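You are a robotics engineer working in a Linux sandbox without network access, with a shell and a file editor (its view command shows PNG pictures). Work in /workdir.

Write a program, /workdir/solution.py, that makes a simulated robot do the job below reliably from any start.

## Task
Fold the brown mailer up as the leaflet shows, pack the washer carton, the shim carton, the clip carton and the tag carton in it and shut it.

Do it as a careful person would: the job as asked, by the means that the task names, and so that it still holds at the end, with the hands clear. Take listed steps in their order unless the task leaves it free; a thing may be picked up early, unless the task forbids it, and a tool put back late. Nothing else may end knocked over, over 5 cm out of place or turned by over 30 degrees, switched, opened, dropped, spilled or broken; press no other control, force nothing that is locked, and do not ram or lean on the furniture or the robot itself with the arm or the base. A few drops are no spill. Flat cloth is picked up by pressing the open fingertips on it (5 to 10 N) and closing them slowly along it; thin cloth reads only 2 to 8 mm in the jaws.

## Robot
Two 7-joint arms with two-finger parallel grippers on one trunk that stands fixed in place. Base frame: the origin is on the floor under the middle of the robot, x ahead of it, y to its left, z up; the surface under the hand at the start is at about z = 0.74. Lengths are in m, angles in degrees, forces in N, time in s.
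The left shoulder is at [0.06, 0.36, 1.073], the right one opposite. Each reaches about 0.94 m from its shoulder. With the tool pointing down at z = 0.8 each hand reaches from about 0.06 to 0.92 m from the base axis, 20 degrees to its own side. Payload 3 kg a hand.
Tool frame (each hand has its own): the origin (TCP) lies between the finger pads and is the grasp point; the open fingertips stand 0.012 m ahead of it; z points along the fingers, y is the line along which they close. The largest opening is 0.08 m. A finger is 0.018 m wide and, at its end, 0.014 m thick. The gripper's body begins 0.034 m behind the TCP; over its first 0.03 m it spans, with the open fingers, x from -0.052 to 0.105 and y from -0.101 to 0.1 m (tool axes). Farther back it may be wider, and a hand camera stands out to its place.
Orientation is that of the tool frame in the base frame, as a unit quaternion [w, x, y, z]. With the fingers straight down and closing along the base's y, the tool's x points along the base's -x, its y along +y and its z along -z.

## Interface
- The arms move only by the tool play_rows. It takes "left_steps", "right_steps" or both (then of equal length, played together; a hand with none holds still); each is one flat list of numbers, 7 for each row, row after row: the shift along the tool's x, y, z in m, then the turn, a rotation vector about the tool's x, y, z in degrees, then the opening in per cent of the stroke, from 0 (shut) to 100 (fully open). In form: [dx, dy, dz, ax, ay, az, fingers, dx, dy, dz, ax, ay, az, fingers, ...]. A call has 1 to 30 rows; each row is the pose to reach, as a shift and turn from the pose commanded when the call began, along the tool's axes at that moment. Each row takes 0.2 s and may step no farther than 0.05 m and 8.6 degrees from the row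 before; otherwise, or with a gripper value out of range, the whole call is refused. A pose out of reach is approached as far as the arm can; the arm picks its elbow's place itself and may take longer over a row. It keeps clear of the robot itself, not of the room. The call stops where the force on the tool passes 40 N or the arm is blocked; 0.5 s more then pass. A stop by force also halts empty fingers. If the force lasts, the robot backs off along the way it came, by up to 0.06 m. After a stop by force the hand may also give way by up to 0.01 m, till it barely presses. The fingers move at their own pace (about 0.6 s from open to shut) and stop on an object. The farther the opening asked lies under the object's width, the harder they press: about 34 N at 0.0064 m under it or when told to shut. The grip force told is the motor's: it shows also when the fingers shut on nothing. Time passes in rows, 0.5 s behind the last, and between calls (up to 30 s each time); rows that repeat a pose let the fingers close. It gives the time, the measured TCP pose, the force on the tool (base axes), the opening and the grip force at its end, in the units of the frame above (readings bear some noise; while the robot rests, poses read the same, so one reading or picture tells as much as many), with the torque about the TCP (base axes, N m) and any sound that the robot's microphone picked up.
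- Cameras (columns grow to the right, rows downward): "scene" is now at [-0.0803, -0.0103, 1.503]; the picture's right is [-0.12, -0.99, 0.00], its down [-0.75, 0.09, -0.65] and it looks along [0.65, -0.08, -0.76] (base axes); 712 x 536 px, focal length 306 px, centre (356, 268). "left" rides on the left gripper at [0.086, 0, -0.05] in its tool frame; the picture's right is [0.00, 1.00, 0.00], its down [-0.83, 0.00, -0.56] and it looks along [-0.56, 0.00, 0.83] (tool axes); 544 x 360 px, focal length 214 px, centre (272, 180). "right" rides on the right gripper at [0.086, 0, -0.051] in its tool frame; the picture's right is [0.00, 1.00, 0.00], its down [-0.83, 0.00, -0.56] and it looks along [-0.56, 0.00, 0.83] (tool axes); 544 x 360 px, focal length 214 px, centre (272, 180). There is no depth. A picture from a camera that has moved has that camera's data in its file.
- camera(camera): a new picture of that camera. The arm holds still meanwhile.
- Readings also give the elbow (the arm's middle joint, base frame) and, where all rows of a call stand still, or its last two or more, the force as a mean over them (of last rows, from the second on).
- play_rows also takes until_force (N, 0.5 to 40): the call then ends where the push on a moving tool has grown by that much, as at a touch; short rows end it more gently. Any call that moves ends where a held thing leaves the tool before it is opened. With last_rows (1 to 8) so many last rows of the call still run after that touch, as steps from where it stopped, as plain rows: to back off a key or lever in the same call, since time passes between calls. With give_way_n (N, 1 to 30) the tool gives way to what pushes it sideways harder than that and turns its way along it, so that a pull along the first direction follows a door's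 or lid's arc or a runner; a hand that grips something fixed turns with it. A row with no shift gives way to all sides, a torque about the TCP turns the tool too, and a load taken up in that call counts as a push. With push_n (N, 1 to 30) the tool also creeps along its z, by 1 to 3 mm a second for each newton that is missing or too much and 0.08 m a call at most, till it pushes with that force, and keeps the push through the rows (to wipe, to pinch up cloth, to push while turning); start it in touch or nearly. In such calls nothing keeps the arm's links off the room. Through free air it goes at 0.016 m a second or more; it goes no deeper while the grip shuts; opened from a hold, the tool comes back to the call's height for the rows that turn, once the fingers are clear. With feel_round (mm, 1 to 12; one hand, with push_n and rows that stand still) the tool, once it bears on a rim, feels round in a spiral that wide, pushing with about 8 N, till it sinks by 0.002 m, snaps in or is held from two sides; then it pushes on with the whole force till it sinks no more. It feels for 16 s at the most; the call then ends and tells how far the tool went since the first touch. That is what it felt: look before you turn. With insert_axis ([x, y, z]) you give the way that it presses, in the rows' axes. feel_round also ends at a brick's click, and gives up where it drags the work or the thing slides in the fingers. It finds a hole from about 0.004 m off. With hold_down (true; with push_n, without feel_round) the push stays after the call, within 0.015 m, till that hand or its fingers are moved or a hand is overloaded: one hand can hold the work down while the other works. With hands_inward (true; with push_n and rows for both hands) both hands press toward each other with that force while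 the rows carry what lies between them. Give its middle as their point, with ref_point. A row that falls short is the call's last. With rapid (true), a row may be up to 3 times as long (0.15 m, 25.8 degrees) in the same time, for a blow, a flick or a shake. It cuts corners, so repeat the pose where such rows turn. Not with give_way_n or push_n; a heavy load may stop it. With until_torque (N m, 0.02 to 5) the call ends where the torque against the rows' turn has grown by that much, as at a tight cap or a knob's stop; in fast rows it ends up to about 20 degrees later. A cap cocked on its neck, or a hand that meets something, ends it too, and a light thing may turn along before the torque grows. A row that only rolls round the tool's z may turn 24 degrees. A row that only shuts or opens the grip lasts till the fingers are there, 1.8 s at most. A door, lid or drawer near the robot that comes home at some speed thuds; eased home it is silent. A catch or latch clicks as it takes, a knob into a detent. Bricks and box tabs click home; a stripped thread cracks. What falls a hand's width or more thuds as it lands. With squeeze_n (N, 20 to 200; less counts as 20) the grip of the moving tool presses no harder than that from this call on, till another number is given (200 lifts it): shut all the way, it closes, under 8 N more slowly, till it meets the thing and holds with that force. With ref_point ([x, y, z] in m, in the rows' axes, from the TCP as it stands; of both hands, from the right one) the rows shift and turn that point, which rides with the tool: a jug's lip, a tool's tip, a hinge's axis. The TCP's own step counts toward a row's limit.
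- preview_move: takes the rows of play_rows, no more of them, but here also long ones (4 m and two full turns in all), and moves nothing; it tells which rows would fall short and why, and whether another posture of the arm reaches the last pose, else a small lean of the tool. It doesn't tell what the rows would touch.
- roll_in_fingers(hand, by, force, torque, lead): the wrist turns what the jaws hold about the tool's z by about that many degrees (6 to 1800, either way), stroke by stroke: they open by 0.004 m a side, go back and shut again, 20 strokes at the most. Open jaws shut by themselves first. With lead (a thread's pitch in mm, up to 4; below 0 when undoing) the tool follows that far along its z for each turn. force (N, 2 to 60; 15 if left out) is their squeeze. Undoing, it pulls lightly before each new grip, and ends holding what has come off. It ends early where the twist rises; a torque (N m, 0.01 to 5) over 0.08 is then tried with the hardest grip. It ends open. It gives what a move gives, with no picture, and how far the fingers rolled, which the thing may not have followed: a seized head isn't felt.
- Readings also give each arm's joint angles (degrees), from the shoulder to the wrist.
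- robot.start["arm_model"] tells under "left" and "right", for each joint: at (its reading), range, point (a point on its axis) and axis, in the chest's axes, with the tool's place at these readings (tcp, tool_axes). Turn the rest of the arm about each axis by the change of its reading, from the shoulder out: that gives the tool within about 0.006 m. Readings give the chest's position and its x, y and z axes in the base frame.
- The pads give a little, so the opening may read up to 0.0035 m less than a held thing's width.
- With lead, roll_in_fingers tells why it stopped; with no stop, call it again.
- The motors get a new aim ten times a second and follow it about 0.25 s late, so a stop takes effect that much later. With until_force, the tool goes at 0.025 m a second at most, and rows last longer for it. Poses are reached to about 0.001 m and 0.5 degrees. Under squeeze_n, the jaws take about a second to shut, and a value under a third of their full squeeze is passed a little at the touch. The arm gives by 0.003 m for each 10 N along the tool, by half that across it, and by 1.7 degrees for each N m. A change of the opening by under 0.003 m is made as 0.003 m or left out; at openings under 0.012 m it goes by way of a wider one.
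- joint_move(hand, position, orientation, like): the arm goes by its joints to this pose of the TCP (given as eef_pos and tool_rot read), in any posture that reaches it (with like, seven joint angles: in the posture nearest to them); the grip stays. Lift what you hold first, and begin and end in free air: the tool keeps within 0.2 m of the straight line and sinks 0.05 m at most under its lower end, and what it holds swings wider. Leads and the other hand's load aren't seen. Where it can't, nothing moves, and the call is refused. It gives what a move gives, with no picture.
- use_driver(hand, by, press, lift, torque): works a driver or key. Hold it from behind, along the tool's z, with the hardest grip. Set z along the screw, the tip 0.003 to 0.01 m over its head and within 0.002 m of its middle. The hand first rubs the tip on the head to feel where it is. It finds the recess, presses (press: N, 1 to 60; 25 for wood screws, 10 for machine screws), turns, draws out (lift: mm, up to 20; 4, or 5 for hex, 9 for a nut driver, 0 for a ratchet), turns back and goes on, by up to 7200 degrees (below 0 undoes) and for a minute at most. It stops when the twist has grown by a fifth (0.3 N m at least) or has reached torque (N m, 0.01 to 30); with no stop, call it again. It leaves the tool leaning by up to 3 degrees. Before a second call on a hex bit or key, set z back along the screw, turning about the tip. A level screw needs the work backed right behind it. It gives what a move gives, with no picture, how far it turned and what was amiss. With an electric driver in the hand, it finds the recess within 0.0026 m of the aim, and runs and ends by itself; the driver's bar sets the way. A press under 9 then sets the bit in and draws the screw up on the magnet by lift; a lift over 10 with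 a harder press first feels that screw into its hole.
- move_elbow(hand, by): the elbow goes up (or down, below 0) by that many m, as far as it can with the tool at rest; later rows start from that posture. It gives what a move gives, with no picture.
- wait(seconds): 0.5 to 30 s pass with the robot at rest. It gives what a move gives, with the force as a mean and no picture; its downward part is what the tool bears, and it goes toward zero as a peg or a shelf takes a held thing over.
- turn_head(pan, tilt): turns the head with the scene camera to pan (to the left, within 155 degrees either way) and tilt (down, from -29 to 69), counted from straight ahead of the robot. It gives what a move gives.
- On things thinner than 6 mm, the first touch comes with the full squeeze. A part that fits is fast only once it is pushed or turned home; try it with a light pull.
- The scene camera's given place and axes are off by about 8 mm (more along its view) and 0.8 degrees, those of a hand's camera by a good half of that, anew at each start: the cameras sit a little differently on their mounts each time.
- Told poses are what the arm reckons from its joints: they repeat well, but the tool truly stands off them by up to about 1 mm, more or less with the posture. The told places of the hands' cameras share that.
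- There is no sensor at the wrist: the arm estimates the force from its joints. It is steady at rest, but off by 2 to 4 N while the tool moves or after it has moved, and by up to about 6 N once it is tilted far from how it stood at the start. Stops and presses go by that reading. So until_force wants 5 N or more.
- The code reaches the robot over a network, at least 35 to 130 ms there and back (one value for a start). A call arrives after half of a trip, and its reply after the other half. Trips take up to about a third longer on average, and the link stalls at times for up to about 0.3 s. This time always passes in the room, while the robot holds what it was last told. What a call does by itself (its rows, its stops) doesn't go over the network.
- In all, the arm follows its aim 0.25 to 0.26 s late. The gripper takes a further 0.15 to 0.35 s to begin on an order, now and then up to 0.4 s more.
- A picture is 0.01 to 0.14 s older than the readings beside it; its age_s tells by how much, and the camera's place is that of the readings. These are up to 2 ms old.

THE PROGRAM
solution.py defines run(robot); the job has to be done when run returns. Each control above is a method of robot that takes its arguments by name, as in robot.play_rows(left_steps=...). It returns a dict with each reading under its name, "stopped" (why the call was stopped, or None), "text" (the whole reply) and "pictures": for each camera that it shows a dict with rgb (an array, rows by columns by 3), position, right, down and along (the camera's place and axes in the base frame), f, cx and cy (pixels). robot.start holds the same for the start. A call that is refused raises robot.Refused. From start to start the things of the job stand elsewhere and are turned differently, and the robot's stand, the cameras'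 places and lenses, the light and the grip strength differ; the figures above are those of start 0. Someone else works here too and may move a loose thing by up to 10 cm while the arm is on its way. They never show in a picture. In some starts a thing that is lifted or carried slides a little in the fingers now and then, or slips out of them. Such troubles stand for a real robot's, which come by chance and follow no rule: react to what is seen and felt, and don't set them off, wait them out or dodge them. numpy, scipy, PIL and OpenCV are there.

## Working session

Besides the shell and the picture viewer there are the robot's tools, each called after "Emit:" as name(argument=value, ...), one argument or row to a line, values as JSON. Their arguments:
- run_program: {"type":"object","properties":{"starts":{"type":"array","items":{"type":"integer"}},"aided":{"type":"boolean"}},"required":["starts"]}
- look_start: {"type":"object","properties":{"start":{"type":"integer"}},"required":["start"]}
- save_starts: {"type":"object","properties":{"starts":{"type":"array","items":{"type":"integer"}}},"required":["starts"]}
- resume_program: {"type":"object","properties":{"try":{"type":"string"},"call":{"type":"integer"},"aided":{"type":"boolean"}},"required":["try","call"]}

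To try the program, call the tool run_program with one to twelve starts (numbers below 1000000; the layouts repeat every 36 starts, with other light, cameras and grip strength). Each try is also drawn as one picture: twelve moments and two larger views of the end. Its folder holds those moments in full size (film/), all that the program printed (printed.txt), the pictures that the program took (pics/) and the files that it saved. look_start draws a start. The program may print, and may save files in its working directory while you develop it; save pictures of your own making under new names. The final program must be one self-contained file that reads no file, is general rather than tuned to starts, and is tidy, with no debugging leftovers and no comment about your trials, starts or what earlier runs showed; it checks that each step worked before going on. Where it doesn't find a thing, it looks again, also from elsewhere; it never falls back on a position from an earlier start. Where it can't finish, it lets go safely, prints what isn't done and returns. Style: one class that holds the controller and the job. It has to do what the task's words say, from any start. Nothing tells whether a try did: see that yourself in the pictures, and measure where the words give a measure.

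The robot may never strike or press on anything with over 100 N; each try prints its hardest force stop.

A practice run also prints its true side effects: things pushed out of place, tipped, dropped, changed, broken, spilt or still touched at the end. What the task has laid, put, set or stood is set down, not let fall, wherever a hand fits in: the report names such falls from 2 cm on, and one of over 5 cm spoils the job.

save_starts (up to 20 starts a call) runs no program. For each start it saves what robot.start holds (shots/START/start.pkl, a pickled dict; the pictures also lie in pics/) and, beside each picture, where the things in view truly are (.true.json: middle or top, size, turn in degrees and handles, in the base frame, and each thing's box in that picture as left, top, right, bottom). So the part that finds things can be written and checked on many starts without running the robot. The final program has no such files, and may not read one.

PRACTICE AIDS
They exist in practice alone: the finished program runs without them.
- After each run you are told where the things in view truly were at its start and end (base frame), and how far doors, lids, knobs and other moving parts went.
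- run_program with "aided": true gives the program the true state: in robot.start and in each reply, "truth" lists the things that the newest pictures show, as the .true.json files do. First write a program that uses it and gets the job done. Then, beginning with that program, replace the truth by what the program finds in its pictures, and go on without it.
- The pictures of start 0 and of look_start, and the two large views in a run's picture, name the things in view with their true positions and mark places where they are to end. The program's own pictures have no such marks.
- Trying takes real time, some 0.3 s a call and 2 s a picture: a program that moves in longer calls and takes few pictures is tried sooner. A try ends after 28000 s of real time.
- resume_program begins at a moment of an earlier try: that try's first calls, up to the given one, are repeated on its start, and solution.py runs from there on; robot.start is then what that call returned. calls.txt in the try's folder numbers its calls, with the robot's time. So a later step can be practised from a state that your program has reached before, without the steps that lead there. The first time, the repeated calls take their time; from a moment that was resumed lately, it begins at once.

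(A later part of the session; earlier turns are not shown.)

```bash
cd /workdir && cat src/b_model* src/c_motion*
```

```text
def part(name, side):
    return name + ("+" if side > 0 else "-")


def die_line():
    """The panels of the blank: each with its parent, its crease and its convex outline."""
    def whole(*half):
        return [*half, *((-u, v) for u, v in reversed(half))]

    cuts = {
        "floor": (None, (0, 0), Y, whole((98, -59), (98, 59))),
        "front": ("floor", (0, -59), -Y, whole((95, -122), (95, -59))),
        "back": ("floor", (0, 59), Y, whole((95, 59), (95, 122))),
        "lid": ("back", (0, 122), Y, whole((87, 122), (87, 237))),
        "tuck": ("lid", (0, 237), Y, whole((82, 237), (82, 272), (79, 281), (72, 288), (62, 291.5))),
    }
    ear = [(95, 62), (148.5, 62), (148.5, 103), (123, 117.5), (95, 119.5)]
    wing = [(87, 123), (97, 125.5), (107, 131), (118, 141), (130, 155.5), (139.5, 171.5), (139.5, 209.5), (87, 228)]
    tab = [(227.5, 19), (231, 22), (231, 39), (227.5, 42)]
    for side in HAND:
        for name, parent, crease, outline in (
                ("front ear", "front", 95, [(u, -v) for u, v in ear]),
                ("back ear", "back", 95, ear),
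                ("wing", "lid", 87, wing),
                ("side", "floor", 98, [(98, -60), (161, -60), (161, 60), (98, 60)]),
                ("rim", part("side", side), 161, [(161, -56), (168, -56), (168, 56), (161, 56)]),
                ("lining", part("rim", side), 168, [(168, -56), (227.5, -53), (227.5, 53), (168, 56)]),
                ("front tab", part("lining", side), 227.5, [(u, -v) for u, v in tab]),
                ("back tab", part("lining", side), 227.5, tab)):
            cuts[part(name, side)] = (parent, (side * crease, 0), side * X, [(side * u, v) for u, v in outline])
    panels = {}
    for name, (parent, crease, reach, outline) in cuts.items():
        corners = np.column_stack([outline, np.full(len(outline), SKIN)])
        runs = np.roll(corners, -1, axis=0) - corners
        outward = np.cross(runs, Z) / np.linalg.norm(runs, axis=1, keepdims=True)
        outward *= np.sign(outward[0] @ (corners[0] - corners.mean(axis=0)))
        panels[name] = Panel(parent, np.array([*crease, SKIN]), np.cross(reach, Z), corners, outward)
    return panels


PANELS = die_line()
FLAT = dict.fromkeys(PANELS, 0.0)


def lineage(name):
    """A panel and those that it hangs on, down to the floor."""
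    return [name, *lineage(PANELS[name].parent)] if name else []


def placings(fold):
    """Turn and shift of each panel, from the flat blank to the mailer with these crease angles."""
    placed = {}
    for name, panel in PANELS.items():
        R, t = placed.get(panel.parent, (np.eye(3), np.zeros(3)))
        spin = turn(panel.axis, fold[name])
        placed[name] = R @ spin, t + R @ (panel.pivot - spin @ panel.pivot)
    return placed


def rim_points(name, pitch=5.0):
    """Points round a panel on both of its faces, with the normals of the cut and of the face there."""
    panel, found = PANELS[name], []
    for a, b, outward in zip(panel.corners, np.roll(panel.corners, -1, axis=0), panel.outward):
        count = int(np.linalg.norm(b - a) / pitch)
        found += [(a + (i + 1) / (count + 1) * (b - a) + SKIN * face, outward, face)
                  for i in range(count) for face in (Z, -Z)]
    return np.array(found).transpose(1, 0, 2)


RIMS = {name: rim_points(name) for name in PANELS}


def first_card(eye, points, placed, skip=None):
    """How far along the way from the eye to each point the first panel lies (1 is at the point)."""
    first = np.full(len(points), np.inf)
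    for name, panel in PANELS.items():
        if name == skip:
            continue
        R, t = placed[name]
        start, ways = (eye - t) @ R, (points - eye) @ R
        share = (SKIN - start[2]) / np.where(np.abs(ways[:, 2]) < 1e-9, 1e-9, ways[:, 2])
        beyond = (start + share[:, None] * ways) @ panel.outward.T - np.sum(panel.corners * panel.outward, axis=1)
        first = np.where((share > 0) & (beyond.max(axis=1) < 1), np.minimum(first, share), first)
    return first


def contour(name, eye, placed):
    """The points of a panel's rim that bound it as seen from the eye, and the way out of it at each."""
    R, t = placed[name]
    points, cuts, faces = RIMS[name]
    sight = points - (eye - t) @ R
    bounding = np.sum(sight * cuts, axis=1) * np.sum(sight * faces, axis=1) < 0
    out = np.cross(sight, np.cross(cuts, faces))
    out *= (np.sign(np.sum(out * (cuts + faces), axis=1)) / np.linalg.norm(out, axis=1))[:, None]
    return points[bounding] @ R.T + t, out[bounding] @ R.T


def silhouette(eye, fold, panels):
    """The points where the mailer's outline stands against its background, and the way out at each."""
    placed = placings(fold)
    points, out = map(np.concatenate, zip(*(contour(name, eye, placed) for name in panels)))
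    clear = np.isinf(first_card(eye, points + 2.5 * out, placed))
    clear &= np.isinf(first_card(eye, points + 6 * out, placed))
    return points[clear], out[clear]


def visible_contour(eye, placed, panels):
    """The points of these panels' rims that the eye sees and that no other panel continues."""
    found = []
    for name in panels:
        points, out = contour(name, eye, placed)
        seen = (first_card(eye, points, placed, name) > 1) & (first_card(eye, points + 3 * out, placed, name) > 1.03)
        found.append((points[seen], out[seen]))
    return map(np.concatenate, zip(*found))


def project(view, points):
    local = (points - view.eye) @ view.axes
    return view.centre + view.focal * local[..., :2] / np.maximum(local[..., 2:], 1.0)


def cast(view, pixels, height):
    """Where the rays of these pixels meet a level plane."""
    rays = np.concatenate([(pixels - view.centre) / view.focal, np.ones_like(pixels[..., :1])], -1) @ view.axes.T
    return view.eye + rays * (height - view.eye[2]) / np.minimum(rays[..., 2:], -1e-3)


def sample(image, pixels):
    """The image's values at a two-dimensional array of pixel positions; NaN outside it."""
    pixels = np.clip(pixels, -50, 5000).astype(np.float32)
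    return cv2.remap(image, pixels[..., 0], pixels[..., 1], cv2.INTER_LINEAR,
                     borderMode=cv2.BORDER_CONSTANT, borderValue=(np.nan,) * 4)


def remounted(view, error):
    """The view with its camera shifted and turned in its own axes."""
    return view._replace(eye=view.eye + view.axes @ error[:3], axes=view.axes @ turn(error[3:], 1))


def cuboid(carton):
    """The eight corners of a carton; its place is the middle of its underside."""
    signs = np.array([(a, b, c) for a in (-0.5, 0.5) for b in (-0.5, 0.5) for c in (0, 1)])
    return carton.p + (signs * carton.size) @ turn(Z, carton.yaw).T


def coloured(tones, name, strength=1.0):
    warmth, green = tones[..., 0] - WHITE[0], tones[..., 1] - WHITE[1]
    low, high, least = HUES[name]
    hue = np.degrees(np.arctan2(green, warmth))
    return (low < hue) & (hue < high) & (np.hypot(warmth, green) > least * strength) & (tones[..., 2] > 3)


def blue(tones):
    return (np.abs(tones[..., 0] - BLUE) < 0.2) & (np.abs(tones[..., 1] + 0.07) < 0.2)


def pale(tones):
    near = np.linalg.norm(tones[..., :2] - WHITE, axis=2) < 0.17
    return cv2.morphologyEx(near.astype(np.uint8), cv2.MORPH_OPEN, np.ones((3, 3), np.uint8)) > 0


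def blob_hulls(own, label):
    """The outline of each patch of a colour, once alone and once with the pale parts that it touches."""
    for mask in (own, own | label):
        count, blobs = cv2.connectedComponents(cv2.dilate(mask.astype(np.uint8), np.ones((5, 5), np.uint8)))
        for blob in np.flatnonzero(np.bincount(blobs[own], minlength=count) > 30):
            pixels = np.argwhere((blobs == blob) & mask)[:, None, ::-1] + 0.6 * np.array([X, -X, Y, -Y])[:, :2]
            yield cv2.convexHull(pixels.reshape(-1, 2).astype(np.float32))


def fit_cuboid(view, hull, start):
    """Shifts and turns a carton till its picture covers the outline. Tells the overlap and the carton."""
    def placed(values):
        return start._replace(p=np.array([*values[:2], start.p[2]]), yaw=values[2])

    def mismatch(values):
        model = cv2.convexHull(project(view, cuboid(placed(values))).astype(np.float32))
        shared = cv2.intersectConvexConvex(hull, model)[0]
        return -shared / (cv2.contourArea(hull) + cv2.contourArea(model) - shared)

    first = min(((*start.p[:2], start.yaw + extra) for extra in range(0, 180, 30)), key=mismatch)
    simplex = first + np.vstack([np.zeros(3), np.diag([4, 4, 10])])
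    fit = minimize(mismatch, first, method="Nelder-Mead", options={"initial_simplex": simplex, "xatol": 0.1})
    return -fit.fun, placed(fit.x)


def coloured_border(view, carton):
    """Points on a carton's outline and on its label's, and the step in the picture toward its colour at each."""
    points, steps = [], []
    rings = [(cuboid(carton), 2.0), (cuboid(carton._replace(size=LABEL))[1::2], -2.0)]
    for corners, inwards in rings[:1 + (carton.size[2] == LABEL[2])]:
        ring = corners[cv2.convexHull(project(view, corners).astype(np.float32), returnPoints=False)[:, 0]]
        for a, b in zip(ring, np.roll(ring, -1, axis=0)):
            count, run = int(np.linalg.norm(b - a) / 4), unit(project(view, b) - project(view, a))
            points += list(np.linspace(a, b, count + 2)[1:-1])
            steps += [inwards * np.array([-run[1], run[0]])] * count
    return np.array(points), np.array(steps)


def trace_carton(name, view, carton):
    """Fits a carton near its expected place to the edges of its colour. Tells the share found and the carton."""
    tinge = view.tones[..., :2] @ np.float32(cos_sin(np.mean(HUES[name][:2])))
    for shift, swivel, count in ((18, 15, 23), (2, 2, 9)):
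        points, steps = coloured_border(view, carton)
        shifts = np.array([(x, y, 0) for x, y in product(np.linspace(-shift, shift, count), repeat=2)])
        yaws = np.linspace(-swivel, swivel, 11)
        scores = []
        for yaw in yaws:
            pixels = project(view, (points - carton.p) @ turn(Z, yaw).T + carton.p + shifts[:, None])
            rise = np.nan_to_num(sample(tinge, pixels + steps) - sample(tinge, pixels - steps))
            scores.append(np.tanh(rise / 0.15).mean(axis=1))
        score = np.max(scores)
        best, spot = np.nonzero(np.array(scores) >= score - 0.02)
        carton = carton._replace(p=carton.p + shifts[spot].mean(axis=0), yaw=carton.yaw + yaws[best].mean())
    return score, carton


def painted(shapes, margin=0.0):
    """The cells of the table's map that these convex shapes cover, widened by a margin."""
    covered = np.zeros(MAP.shape[:2], np.uint8)
    for shape in shapes:
        cells = (np.asarray(shape)[:, 1::-1] - MAP[0, 0, 1::-1]) / CELL
        cv2.fillConvexPoly(covered, cv2.convexHull(np.round(8 * cells).astype(np.int32)), 1, shift=3)
    return cv2.distanceTransform(1 - covered, cv2.DIST_L2, 5) <= margin / CELL


def widened(cells, ahead, aside):
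    kernel = np.ones((2 * int(ahead / CELL) + 1, 2 * int(aside / CELL) + 1), np.uint8)
    return cv2.dilate(cells.astype(np.uint8), kernel) > 0


def outlines(fold, origin, yaw):
    """The corners of every panel, for a mailer at this place."""
    return [origin + (PANELS[name].corners @ R.T + t) @ turn(Z, yaw).T for name, (R, t) in placings(fold).items()]


def shadow(view, points):
    """The spots of the table that these points hide in a view."""
    return cast(view, project(view, points), TABLE)


class MailerJob:
    def __init__(self, robot):
        self.robot = robot
        self.reading = robot.start
        self.sounds = ""
        self.goal = {side: self.measured(side) for side in HAND}
        self.origin, self.yaw = np.array([600.0, 0.0, TABLE]), -90.0
        self.fold = dict(FLAT)
        self.hold = None
        self.edge = self.left = self.bench = self.free = None
        self.mount = {camera: np.zeros(6) for camera in CAMERAS}
        self.tint = {camera: np.array([0.43, 0.11, 0.0]) for camera in CAMERAS}
        self.cartons = {}
        self.slot = 0
        self.locked = []

    # ------------------------------------------------------------------ moving

    def measured(self, side):
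        hand = HAND[side]
        w, x, y, z = self.reading[hand + "_tool_rot"]
        return Pose(1000 * np.array(self.reading[hand + "_eef_pos"]),
                    Rotation.from_quat([x, y, z, w]).as_matrix(),
                    min(STROKE, 1000 * self.reading[hand + "_gripper_width"]))

    def force(self, side):
        return np.array(self.reading[HAND[side] + "_wrist_force"])

    def call(self, control, **arguments):
        try:
            reply = getattr(self.robot, control)(**arguments)
        except self.robot.Refused as refusal:
            raise Setback(f"{control} was refused: {refusal}") from None
        self.reading = {**self.reading, **reply}
        self.sounds += str(reply.get("heard") or "")
        return reply

    def wait(self, seconds):
        self.call("wait", seconds=seconds)

    def adopt(self, sides):
        """After a stop the robot counts its rows from where the hands stand."""
        for side in sides:
            self.goal[side] = shifted(self.measured(side), gap=self.goal[side].gap)

    def rows(self, ways, step, twist):
        """Cuts the hands' ways into rows that bring them to their way points together."""
        rows = []
        last = {side: self.goal[side] for side in ways}
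        for i in range(max(map(len, ways.values()))):
            aim = {side: way[min(i, len(way) - 1)] for side, way in ways.items()}
            spin = {side: Rotation.from_matrix(last[side].R.T @ aim[side].R).as_rotvec(degrees=True)
                    for side in ways}
            need = max(max(np.linalg.norm(aim[side].p - last[side].p) / step,
                           np.linalg.norm(spin[side]) / twist) for side in ways)
            count = max(1, int(np.ceil(need - 1e-6)))
            for share in np.arange(1, count + 1) / count:
                rows.append({side: Pose(last[side].p + share * (aim[side].p - last[side].p),
                                        last[side].R @ turn(spin[side], share), aim[side].gap)
                             for side in ways})
            last = aim
        return rows

    def move(self, ways, step=30, twist=8, dwell=0, carrying=False, **options):
        """Moves each hand through its poses. Tells whether a touch (until_force) ended the move."""
        ways = {side: way if isinstance(way, list) else [way] for side, way in ways.items()}
        rows = self.rows(ways, step, twist)
        rows += rows[-1:] * dwell
        while rows:
            batch, rows = rows[:30], rows[30:]
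            steps = {}
            for side in ways:
                p, R, _ = self.goal[side]
                steps[HAND[side] + "_steps"] = [float(value) for row in batch for value in (
                    *R.T @ (row[side].p - p) / 1000,
                    *Rotation.from_matrix(R.T @ row[side].R).as_rotvec(degrees=True),
                    np.clip(100 * row[side].gap / STROKE, 0, 100))]
            reply = self.call("play_rows", **steps, **options)
            self.goal.update(batch[-1])
            why = str(reply["stopped"] or "")
            short = [key for key in reply if "out of reach" in key]
            if not why and not short:
                continue
            self.adopt(HAND if "limit" in why else ways)
            if "held thing" in why and not carrying:
                at = next(int(key.split()[3]) for key in reply if key.startswith("stopped in row"))
                rest = batch[at - 1:] + rows
                rows = self.rows({side: [row[side] for row in rest] for side in ways}, 50, 8.5)
            elif "until_force" in options and why and "limit" not in why:
                return True
            else:
                raise Setback(why or f"{short[0]}: {reply[short[0]]}")
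        return False

    def jaws(self, side, gap, **options):
        """Opens or shuts one hand where it stands and tells the opening reached."""
        self.move({side: shifted(self.goal[side], gap=gap)}, dwell=5, **options)
        return self.measured(side).gap

    def swing(self, side, pose, posture):
        """Takes a hand through free air to a pose, with the arm in the named posture."""
        x, y, z, w = Rotation.from_matrix(pose.R).as_quat()
        reply = self.call("joint_move", hand=HAND[side], position=[float(c) for c in pose.p / 1000],
                          orientation=[float(c) for c in (w, x, y, z)], like=POSTURE[posture])
        self.adopt([side])
        if reply["stopped"]:
            raise Setback(str(reply["stopped"]))

    def check_pinch(self, side, what, least=1.2, most=5.0):
        if not least < self.measured(side).gap < most:
            raise Setback(f"the {what} is not in the {HAND[side]} hand")

    def withdraw(self, side):
        """Lets go of whatever a hand is at and draws it out backward."""
        if self.goal[side].p[2] < TABLE + 270:
            self.jaws(side, min(STROKE, max(self.measured(side).gap + 8, 20)), squeeze_n=200)
            with suppress(Setback):
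                self.move({side: shifted(self.goal[side], self.goal[side].R @ (-80 * Z))}, step=12)

    def lift_clear(self, side, height=235.0):
        """Lifts a hand straight up or, where the arm cannot do that, up and toward the middle of its reach."""
        here = self.goal[side]
        if here.p[2] < TABLE + height - 5:
            raised = shifted(here, (TABLE + height - here.p[2]) * Z)
            try:
                self.move({side: raised}, step=40)
            except Setback:
                self.move({side: shifted(raised, 90 * np.sign(450 - raised.p[0]) * X)}, step=40)

    def rest(self, *sides):
        """Lifts the hands and parks them to the sides, out of the head camera's view."""
        for side in sides or HAND:
            here = self.goal[side]
            parked = Pose(np.array([380.0, -side * 400.0, TABLE + 310]), frame(-Z, -X), here.gap)
            if np.linalg.norm(here.p - parked.p) < 5:
                continue
            self.lift_clear(side)
            self.swing(side, parked, "rest")

    # ------------------------------------------------------------------ the mailer's frame

    @property
    def axes(self):
        return turn(Z, self.yaw)

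    def local(self, point):
        return (point - self.origin) @ self.axes

    def world(self, uvw):
        return self.origin + np.asarray(uvw, float) @ self.axes.T

    def at(self, uvw, z, x, gap, point=TIP):
        """The hand pose that puts a point of the tool at uvw, all given in the mailer's frame."""
        R = self.axes @ frame(z, x)
        return Pose(self.world(uvw) - R @ point, R, gap)
```

```bash
cd /workdir && cat src/d_vision* src/e_survey* src/z_dev.py
```

```text
    # ------------------------------------------------------------------ seeing

    def look(self, camera):
        return self.view_of(camera, self.call("camera", camera=camera)["pictures"][camera])

    def view_of(self, camera, picture):
        """A picture as tones (warmth and greenness, counted from the card's, and brightness)."""
        smooth = cv2.GaussianBlur(picture["rgb"].astype(np.float32), (0, 0), 0.6)
        red, green, blue = np.log(smooth + 4).transpose(2, 0, 1)
        tones = np.dstack([red - blue, 2 * green - red - blue, green]) - self.tint[camera]
        view = View(camera, 1000 * np.array(picture["position"]),
                    np.column_stack([picture[axis] for axis in ("right", "down", "along")]), picture["f"],
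                    np.array([picture["cx"], picture["cy"]]) - 0.5, tones.astype(np.float32))
        return remounted(view, self.mount[camera])

    def across(self, view, points, out, offsets):
        """Pixels and normals of outline points, and the tones on short lines across the outline there."""
        pixels = project(view, self.world(points))
        normals = project(view, self.world(points + out)) - pixels
        normals /= np.linalg.norm(normals, axis=1, keepdims=True) + 1e-9
        return pixels, normals, sample(view.tones, pixels[:, None] + offsets[:, None] * normals[:, None])

    def outline_edges(self, view, reach, panels):
        """Pairs points of the mailer's outline with the nearest step from card to table in the view."""
        points, out = silhouette(self.local(view.eye), self.fold, panels)
        offsets = np.arange(-reach - 3, reach + 3.6, 0.5)
        pixels, normals, tones = self.across(view, points, out, offsets)
        warmth = tones[..., 0]
        level = np.lib.stride_tricks.sliding_window_view(warmth, 3, axis=1).mean(axis=2)
        inside, outside = level[:, :-11], level[:, 11:]
        middle = (np.minimum(inside, 0.1) + outside) / 2
        before, after = warmth[:, 6:-7] - middle, warmth[:, 7:-6] - middle
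        step = (before > 0) & (after <= 0) & (inside > -0.22) & (np.abs(outside - BLUE) < 0.18)
        spot = np.where(step, offsets[6:-7] + 0.5 * before / np.maximum(before - after, 1e-6), np.inf)
        spot = spot[np.arange(len(spot)), np.abs(spot).argmin(axis=1)]
        found = np.isfinite(spot)
        return points[found], normals[found], pixels[found] + spot[found, None] * normals[found]

    def fit_mailer(self, views, panels=tuple(PANELS), reaches=(14, 7, 3, 2), calibrate=False):
        """Fits the mailer's place to its outline in the views, and if asked the cameras' mounts too.

        Tells how many points of the outline then agree with each view.
        """
        cameras = sorted({view.camera for view in views}) if calibrate else []
        spread = np.array([MOUNT_SPREAD[camera == "scene"] for camera in cameras]).ravel()
        guess = np.array([*self.origin[:2], self.yaw, *np.zeros(len(spread))])

        def seen(values):
            errors = dict(zip(cameras, values[3:].reshape(-1, 6)))
            return [remounted(view, errors[view.camera]) for view in views] if calibrate else views

        def misses(values):
            origin, axes = np.array([*values[:2], TABLE]), turn(Z, values[2])
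            return [np.sum((project(view, points @ axes.T + origin) - targets) * normals, axis=1)
                    for view, (points, normals, targets) in zip(seen(values), pairs)]

        for reach in reaches:
            pairs = [self.outline_edges(view, reach, panels) for view in seen(guess)]
            last = guess[:3]
            guess = least_squares(
                lambda values: np.concatenate([*misses(values), values[3:] / spread, (values[:3] - last) / 10]),
                guess, loss="cauchy", f_scale=reach / 3).x
            self.origin, self.yaw = np.array([*guess[:2], TABLE]), guess[2]
        for camera, error in zip(cameras, guess[3:].reshape(-1, 6)):
            self.mount[camera] = self.mount[camera] + error
        return [int(np.sum(np.abs(miss) < 1.2)) for miss in misses(guess)]

    def locate(self, views):
        """Measures the mailer's place by the panels whose angles are sure. Tells how far it was off."""
        origin, yaw = self.origin, self.yaw
        sure = {name for name, (R, _) in placings(self.fold).items() if R[2, 2] > 0.9999 or name in self.locked}
        agreeing = sum(self.fit_mailer(views, sure, reaches=(10, 5, 3, 2)))
        inside = np.concatenate([self.across(view, *silhouette(self.local(view.eye), self.fold, sure),
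                                             np.array([-4.0]))[2][:, 0] for view in views])
        if agreeing < 24 or np.sum(blue(inside)) > agreeing / 5:
            self.origin, self.yaw = origin, yaw
            raise Setback("the mailer is not where it should be")
        if self.hold:
            self.check_pinch(self.hold[0], "front wall")
            u, v, w = self.local(self.measured(self.hold[0]).p)
            self.hold = (self.hold[0], u, np.hypot(v + FLOOR, w - SKIN) - 0.3)
        return np.linalg.norm(self.origin - origin) + 2 * abs(wrap(self.yaw - yaw))

    def confirm_place(self, views, within):
        """Checks by a coarser look that the mailer still lies where it was measured."""
        measured = self.origin, self.yaw
        if self.locate(views) > within:
            raise Setback("the mailer has been moved")
        self.origin, self.yaw = measured

    def inspect(self, side):
        """Looks down at the mailer from one side."""
        self.lift_clear(side, 130)
        self.swing(side, self.flank(side, 225, 30, 170, self.goal[side].gap), "flank")
        return self.look(HAND[side])

    def size_up(self, *sides):
        """Measures the mailer's place from these sides, or else from both and from the head. Gives the views."""
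        views = [self.inspect(side) for side in sides or HAND]
        if not sides:
            views.append(self.look("scene"))
        self.locate(views)
        return views

    def edge_evidence(self, views, fold, panels):
        """How well the rims of these panels, creased so, lie on edges in the views with card inside them."""
        placed, total = placings(fold), 0.0
        for view in views:
            points, out = visible_contour(self.local(view.eye), placed, panels)
            if len(points):
                tones = self.across(view, points, out, np.arange(-3.0, 3.1))[2]
                steps = np.linalg.norm((tones[:, 2:] - tones[:, :-2]) * EDGE_WEIGHTS, axis=2)
                total += np.nansum(np.minimum(steps, 1)[:, 1:4] @ (0.25, 0.5, 0.25) - 0.45 - (tones[:, 0, 0] < -0.3))
        return total

    def read_folds(self, views, choices):
        """Measures creases together, each from a choice of angles. Tells the angle of the first."""
        moved = [name for name in PANELS if choices.keys() & lineage(name)]
        folds = ({**self.fold, **dict(zip(choices, angles))} for angles in product(*choices.values()))
        self.fold = max(folds, key=lambda fold: self.edge_evidence(views, fold, moved))
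        return self.fold[next(iter(choices))]
    # ------------------------------------------------------------------ surveying the table

    def peek(self, side, eye, z, x, posture):
        """Takes a hand's camera to a place and looks."""
        R = frame(z, x)
        self.swing(side, Pose(np.asarray(eye) - R @ LENS, R, self.goal[side].gap), posture)
        return self.look(HAND[side])

    def match_mailer(self, view):
        """Slides and turns the mailer's outline over the table's map. Tells the best score and its place."""
        warmth, green, _ = sample(view.tones, project(view, MAP)).transpose(2, 0, 1)
        middle = (np.abs(MAP[..., 0] - 620) < 160) & (np.abs(MAP[..., 1]) < 400)
        warmth += BLUE - np.nanpercentile(warmth[middle], 20)
        card = (np.abs(warmth) < 0.25) & (np.abs(green) < 0.3)
        votes = card.astype(np.float32) - (np.abs(warmth - BLUE) < 0.2)
        row, column, half = len(MAP) // 2, len(MAP[0]) // 2, int(330 / CELL)
        yaws = range(-180, 180, 4) if self.edge is None else self.yaw + np.arange(-72, 73, 4)
        lids = {self.fold["lid"], 55, 90} if self.fold["wing-"] > 80 else {self.fold["lid"]}
        matches = []
        for yaw, lid in product(yaws, lids):
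            shapes = [shadow(view, corners) + MAP[row, column] - self.origin
                      for corners in outlines({**self.fold, "lid": lid}, self.origin, yaw)]
            pattern = 3.0 * painted(shapes) - 2.0 * painted(shapes, 24)
            pattern = pattern[row - half:row + half + 1, column - half:column + half + 1].astype(np.float32)
            scores = cv2.filter2D(votes, -1, pattern, borderType=cv2.BORDER_CONSTANT) / np.abs(pattern).sum()
            matches.append((scores.max(), MAP[np.unravel_index(scores.argmax(), scores.shape)], float(yaw)))
        return max(matches, key=lambda match: match[0])

    def find_mailer(self):
        """Looks for the mailer all over the table, turning the head if need be. Gives the view."""
        self.rest()
        for pan, tilt in ((0, 52), (20, 48), (-20, 48), (0, 40)):
            self.call("turn_head", pan=pan, tilt=tilt)
            scene = self.look("scene")
            score, origin, yaw = self.match_mailer(scene)
            if score > 0.45:
                self.origin, self.yaw = origin, yaw
                return scene
        raise Setback("the mailer is not to be seen")

    def balance(self, view):
        """Takes the colour of the blank's floor as this camera's zero."""
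        spots = self.world([[(u, v, 3) for u in range(-70, 71, 10)] for v in range(-40, 181, 10)])
        tint = np.nanmedian(sample(view.tones, project(view, spots)), axis=(0, 1)) * [1, 1, 0]
        self.tint[view.camera] = self.tint[view.camera] + np.nan_to_num(tint)
        return view._replace(tones=view.tones - np.nan_to_num(tint).astype(np.float32))

    def blue_cells(self, view, spots=MAP):
        return blue(sample(cv2.GaussianBlur(view.tones, (0, 0), 0.7), project(view, spots)))

    def front_edge(self, view, near, within):
        """How far ahead of the robot the blue table top begins."""
        xs, ys = np.arange(near - within, near + within, 0.5), self.origin[1] + np.arange(-300, 300, 4.0)
        share = self.blue_cells(view, np.stack(np.meshgrid(xs, ys, [TABLE], indexing="ij"), -1)[:, :, 0]).mean(axis=1)
        at = int(np.argmax(share[24:] - share[:-24]))
        return float(np.interp((share[at] + share[at + 24]) / 2, np.maximum.accumulate(share[at:at + 25]),
                               xs[at:at + 25]))

    def survey(self):
        """Finds the blank, the table's edge and the cartons, and calibrates the cameras on the blank."""
        views = [self.balance(self.find_mailer())]
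        self.move({side: shifted(self.goal[side], gap=STROKE) for side in HAND}, dwell=3)
        middle, edge = self.world((0, 85, 0)), self.front_edge(views[0], 420, 140) + 20
        for side in HAND:
            views.append(self.balance(self.peek(side, middle + (-210, -side * 40, 290), -Z, -X, "down")))
            views.append(self.peek(side, middle + (-30, -side * 220, 290), -Z, -side * Y, "across"))
            views.append(self.peek(side, (edge + 80, middle[1] - side * 60, TABLE + 300), -0.56 * X - 0.83 * Z, -X, "down"))
            self.rest(side)
        before = dict(self.mount)
        if min(self.fit_mailer(views, calibrate=True)) < 60:
            self.mount = before
            raise Setback("the views of the flat mailer disagree")
        views = [remounted(view, self.mount[view.camera] - before[view.camera]) for view in views]
        self.edge = np.mean([self.front_edge(view, edge, 50) for view in views[3::3]])
        self.map_table(views)

    def map_table(self, views):
        """Notes where the cartons are, which part of the table is free, and where to work."""
        bare = self.blue_cells(views[0])
        self.left = MAP[0, bare[np.abs(MAP[:, 0, 0] - self.edge - 200) < 190].mean(axis=0) > 0.3, 1].max()
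        for name in HUES:
            found = max((self.spot_carton(name, view) for view in views[1:]), key=lambda pair: pair[0])
            if found[0] < 0.75:
                self.search_carton(name)
            else:
                self.cartons[name] = found[1]
        shadows = [shadow(views[0], cuboid(carton)) for carton in self.cartons.values()]
        free = bare | painted(outlines(self.fold, self.origin, self.yaw) + shadows, 14)
        self.free = ~widened(~widened(free, 4, 4), 4, 4) & (MAP[..., 0] > self.edge + 4) & (MAP[..., 1] < self.left)

        def crowding(y):
            needed = painted([[(self.edge + ahead, y + aside) for ahead in (12, 275) for aside in (-376, 356)]])
            return np.sum(needed & ~self.free) + abs(y) / 8

        self.bench = min(range(-150, 151, 5), key=crowding)

    def spot_carton(self, name, view):
        """The best match for the named carton in a view, as a share of overlap and the carton's pose."""
        own, label = coloured(view.tones, name), pale(view.tones)
        known, best = self.cartons.get(name), (0.0, None)
        for hull in blob_hulls(own, label):
            (x, y), sizes, angle = cv2.minAreaRect(cast(view, hull[:, 0], TABLE + 9)[:, :2].astype(np.float32))
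            near = known is not None and np.hypot(*(known.p[:2] - (x, y))) < 150
            on_table = 0 < x - self.edge < 480 and -650 < y < self.left
            if not (50 < max(sizes) < 130 and min(sizes) > 16 and (on_table or near)):
                continue
            inside = cv2.fillConvexPoly(np.zeros(label.shape, np.uint8), np.round(hull).astype(np.int32), 1) > 0
            labelled = label[inside].mean() > 0.1
            if own[inside].mean() < 0.17 or not (labelled or near):
                continue
            for size in STANCES[:1] if known is None else STANCES:
                overlap, carton = fit_cuboid(view, hull, Carton(np.array([x, y, TABLE]), angle, size))
                overlap -= 0.06 * (not labelled)
                if overlap > best[0]:
                    best = overlap, carton
        return best

    def note_carton(self, name, view):
        """Notes where a carton lies if this view shows it. Tells whether it does."""
        overlap, carton = self.spot_carton(name, view)
        if overlap > 0.7:
            self.cartons[name] = carton
        return overlap > 0.7

    def search_carton(self, name):
        """Looks in the box, then over the table from one place after another, till the carton is found."""
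        known = self.cartons.get(name)
        if self.locked and self.lies_inside(name):
            self.cartons[name] = known._replace(p=self.origin)
            return
        places = [(self.edge + ahead, aside) for ahead in (120, 300) for aside in (260, -260, 80, -80, 420, -420)]
        if known is not None:
            places.sort(key=lambda place: np.hypot(*(known.p[:2] - place)))
            places.insert(0, known.p[:2])
        for x, y in places:
            side = LEFT if y > 0 else RIGHT
            self.rest(-side)
            self.lift_clear(side, 290)
            eye = (np.clip(x - 130, 300, 660), y, TABLE + 340)
            if self.note_carton(name, self.peek(side, eye, -Z, -X, "down")):
                return
        raise Setback(f"the {name} carton is not to be seen")


import traceback, builtins, pickle, sys, copy, base64, zlib
def log(*a):
    with open('log.txt','a') as f: builtins.print(*a,file=f)
def print(*a):
    e=sys.exc_info()[1]; log(*a,*([[f.name for f in traceback.extract_tb(e.__traceback__) if f.name not in('g','<lambda>','persist')]] if e else []))
def short(k): return ''.join(w[0] for w in k.split())
class Dev(MailerJob):
    def __init__(s,robot):
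        s.T={}; s.data=[]; s.states={}; s.tag=''; super().__init__(robot); s.truth(robot.start)
    def truth(s,r):
        tr=r.get('truth') or []
        if isinstance(tr,dict): tr=tr.get('things',[])
        s.fresh={t['name'].replace('brown mailer ',''):t for t in tr} or getattr(s,'fresh',{}); s.T.update(s.fresh)
    def call(s,c,**a):
        r=super().call(c,**a); s.truth(r)
        ex={k:v for k,v in r.items() if not (k.startswith(('left_','right_','chest','head')) or 'allow a turn' in k or k in ('t','text','stopped','truth','pictures','arm_model','taken','stops so far'))}
        if ex: log('   note #%d %s:'%(s.robot.n,[f.name for f in traceback.extract_stack() if f.name not in('call','move','g','jaws','swing','look','snap')][-1]),str(ex).replace('out of reach, approached as far as the arm can','OOR').replace('; the commanded pose is now the measured one','')[:170])
        return r
    def snap(s,cam,tag=''):
        r=s.call('camera',camera=cam); p=dict(r['pictures'][cam]); rgb=p.pop('rgb')
        s.data.append(dict(cam=cam,tag=tag,pic=p,png=cv2.imencode('.png',rgb)[1],truth=dict(s.T),tfold=s.tfold(),tint=s.tint[cam].copy(),locked=list(s.locked),n=s.robot.n,fresh=list(s.fresh),fold=dict(s.fold),origin=s.origin.copy(),yaw=s.yaw,mount=s.mount[cam].copy()))
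        return r['pictures'][cam]
    def save(s): pickle.dump(s.data,open('data.pkl','wb')); open('states.txt','w').write(repr({n:{k:(base64.b64encode(zlib.compress(np.packbits(v).tobytes())) if k=='free' else v) for k,v in st.items()} for n,st in s.states.items()}))
    def true_pose(s):
        m=s.T['brown mailer']; return np.array([m['centre'][0]*1000,m['centre'][1]*1000,TABLE]),m['yaw']
    def note(s,tag,*sides):
        o=''
        for h in sides:
            p=s.measured(h); o+=f" {HAND[h][0]}:{np.round(s.local(p.p+p.R@TIP),1).tolist()} g{p.gap:.1f} F{np.round(s.force(h)@s.axes).astype(int).tolist()}"
        m=s.T.get('brown mailer')
        if m:
            a=' '.join(f"{short(k)}={v['now']:.0f}" for k,v in sorted(s.fresh.items()) if 'now' in v and abs(v['now'])>1.5)
            o+=f" | m{np.round(s.local(np.array(m['centre'])*1000)).astype(int).tolist()} {wrap(m['yaw']-s.yaw):.0f} t{m['tilt']} {a}"
        log(f"{s.reading['t']:.0f} {tag}{o}")
    def rl(s,tag,h):
        t=s.tfold(); p=s.measured(h); a=[t.get(part(n,h),0) for n in('side','rim','lining')]
        u=98+63*np.cos(np.radians(a[0]))+7*np.cos(np.radians(a[0]+a[1]))+63.9*np.cos(np.radians(sum(a))); w=1.5+63*np.sin(np.radians(a[0]))+7*np.sin(np.radians(a[0]+a[1]))+63.9*np.sin(np.radians(sum(a)))
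        log(f"{tag} {a} tab u{u:.1f} w{w:.1f} tip{np.round(s.local(p.p+p.R@TIP),1)[::2].tolist()} g{p.gap:.1f} F{np.round(s.force(h)@s.axes).astype(int).tolist()} G{s.reading[HAND[h]+'_grasp_force']} H{np.round(s.force(-h)@s.axes).astype(int).tolist()}")
    def move(s,ways,*a,**k):
        r=super().move(ways,*a,**k); f=sys._getframe(1)
        if f.f_code.co_name in s.verbose: s.rl(f'     #{s.robot.n}',next(iter(ways)))
        return r
    verbose=('lock_side',)
    def joints(s,h): log('    j',HAND[h],np.round(s.reading[HAND[h]+'_joint angles']).astype(int).tolist())
    def look(s,cam):
        return s.view_of(cam,s.snap(cam,sys._getframe(1).f_code.co_name+'<'+sys._getframe(2).f_code.co_name+'<'+sys._getframe(3).f_code.co_name+'<'+sys._getframe(4).f_code.co_name))
    def tfold(s):
        o={}
        for k in PANELS:
            n=k.rstrip('+-'); n={'front':'front wall','back':'back wall','tuck':'tuck flap','wing':'lid wing','side':'outer wall','rim':'wall top','lining':'inner wall'}.get(n,n)
            n={'+':'right ','-':'left '}.get(k[-1],'')+n
            if n in s.T: o[k]=s.T[n]['now']
        return o
    def read_folds(s,views,ch):
        r=super().read_folds(views,ch); t=s.tfold(); log('   read',*[f"{n}={s.fold[n]:.0f}/{t.get(n,np.nan):.0f}" for n in ch]); return r
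    def locate(s,views):
        try: r=super().locate(views); log(f"   locate {r:.1f} bare/agree {s.bare[0]}/{s.bare[1]} {s.err()}"); return r
        except Setback: log(f"   locate FAIL {s.bare} {s.err()}"); raise
    def match_mailer(s,v):
        r=super().match_mailer(v); log('   match %.2f'%r[0]); return r
    def persist(s,stage):
        r=super().persist(stage); s.state(''); log(f'STAGE {s.k} {r} #{s.robot.n}'); s.k+=1; return r
    k=0
    def err(s):
        if 'brown mailer' not in s.T: return ''
        o,y=s.true_pose(); return f"err{np.round((s.origin-o)@s.axes,1)[:2].tolist()} {wrap(s.yaw-y):.1f}"
    def spot_carton(s,name,view,*a):
        r=super().spot_carton(name,view,*a); t=s.T.get(name+' carton')
        if sys._getframe(1).f_code.co_name in('note_carton',):
            log(f"   spot {name} {r[0]:.2f}",*([np.round(r[1].p[:2]-np.array(t['centre'][:2])*1000,1),round(wrap(r[1].yaw-t['yaw'],180))] if r[1] and t else []))
        return r
_tc=trace_carton
def trace_carton(name,view,carton):
    r=_tc(name,view,carton); t=sys._getframe(1).f_locals['self'].T.get(name+' carton')
    log(f"   spot {name} {r[0]:.2f} traced",*([np.round(r[1].p[:2]-np.array(t['centre'][:2])*1000,1),round(wrap(r[1].yaw-t['yaw'],180))] if t else [])); return r
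def traced(name):
    f=getattr(Dev,name)
    def g(s,*a,**k):
        s.calls0=s.ncalls(); r=f(s,*a,**k); arg=[x for x in a if isinstance(x,(str,int))]
        t=s.T.get(str(arg[0])+' carton') if arg else None
        s.note(f"#{s.ncalls()} {name}{arg}->{r}"+(f" c{np.round(s.local(np.array(t['centre'])*1000)).astype(int).tolist()} {wrap(t['yaw']-s.yaw,180):.0f} t{t['tilt']}" if t else '')+(f" hold{np.round(s.hold,1).tolist()}" if s.hold else '')); s.state(name); return r
    setattr(Dev,name,g)
Dev.ncalls=lambda s:s.robot.n
def state(s,name):
    s.states[s.robot.n]={k:copy.deepcopy(getattr(s,k)) for k in 'origin yaw fold hold edge left bench free mount tint cartons slot sounds locked goal T'.split()}
Dev.state=state
class Counted:
    def __init__(s,r): s.r=r; s.n=0; s.start=r.start; s.Refused=r.Refused
    def __getattr__(s,k):
        def f(**a): s.n+=1; return getattr(s.r,k)(**a)
        return f
for n in 'survey slide_blank park fork_front raise_back take_wing crease_back fold_ear raise_side lock_side stow fold_tuck fold_wing clamp stand_lid shut_lid recover slide_box'.split(): traced(n)
def restore(j,st):
    for k,v in st.items():
        if k=='free': v=np.unpackbits(np.frombuffer(zlib.decompress(base64.b64decode(v)),np.uint8))[:MAP[...,0].size].reshape(MAP.shape[:2])>0
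        if k=='T': v={**v,**j.T}
        if k=='goal': v={h:shifted(j.goal[h],gap=v[h].gap) for h in v}
        setattr(j,k,v)
def run(robot):
    j=Dev(Counted(robot))
    try: main(j)
    except Setback as e: log('SETBACK',e,[f.name for f in traceback.extract_tb(e.__traceback__) if f.name!='g'][2:],'#',j.robot.n); j.snap('scene','fail'); j.note('fail',LEFT,RIGHT); j.joints(LEFT); j.joints(RIGHT)
    except Exception: log('CRASH','\n'.join(l[:160] for l in traceback.format_exc().split('\n') if '^^' not in l)[-900:])
    finally: j.save()
```

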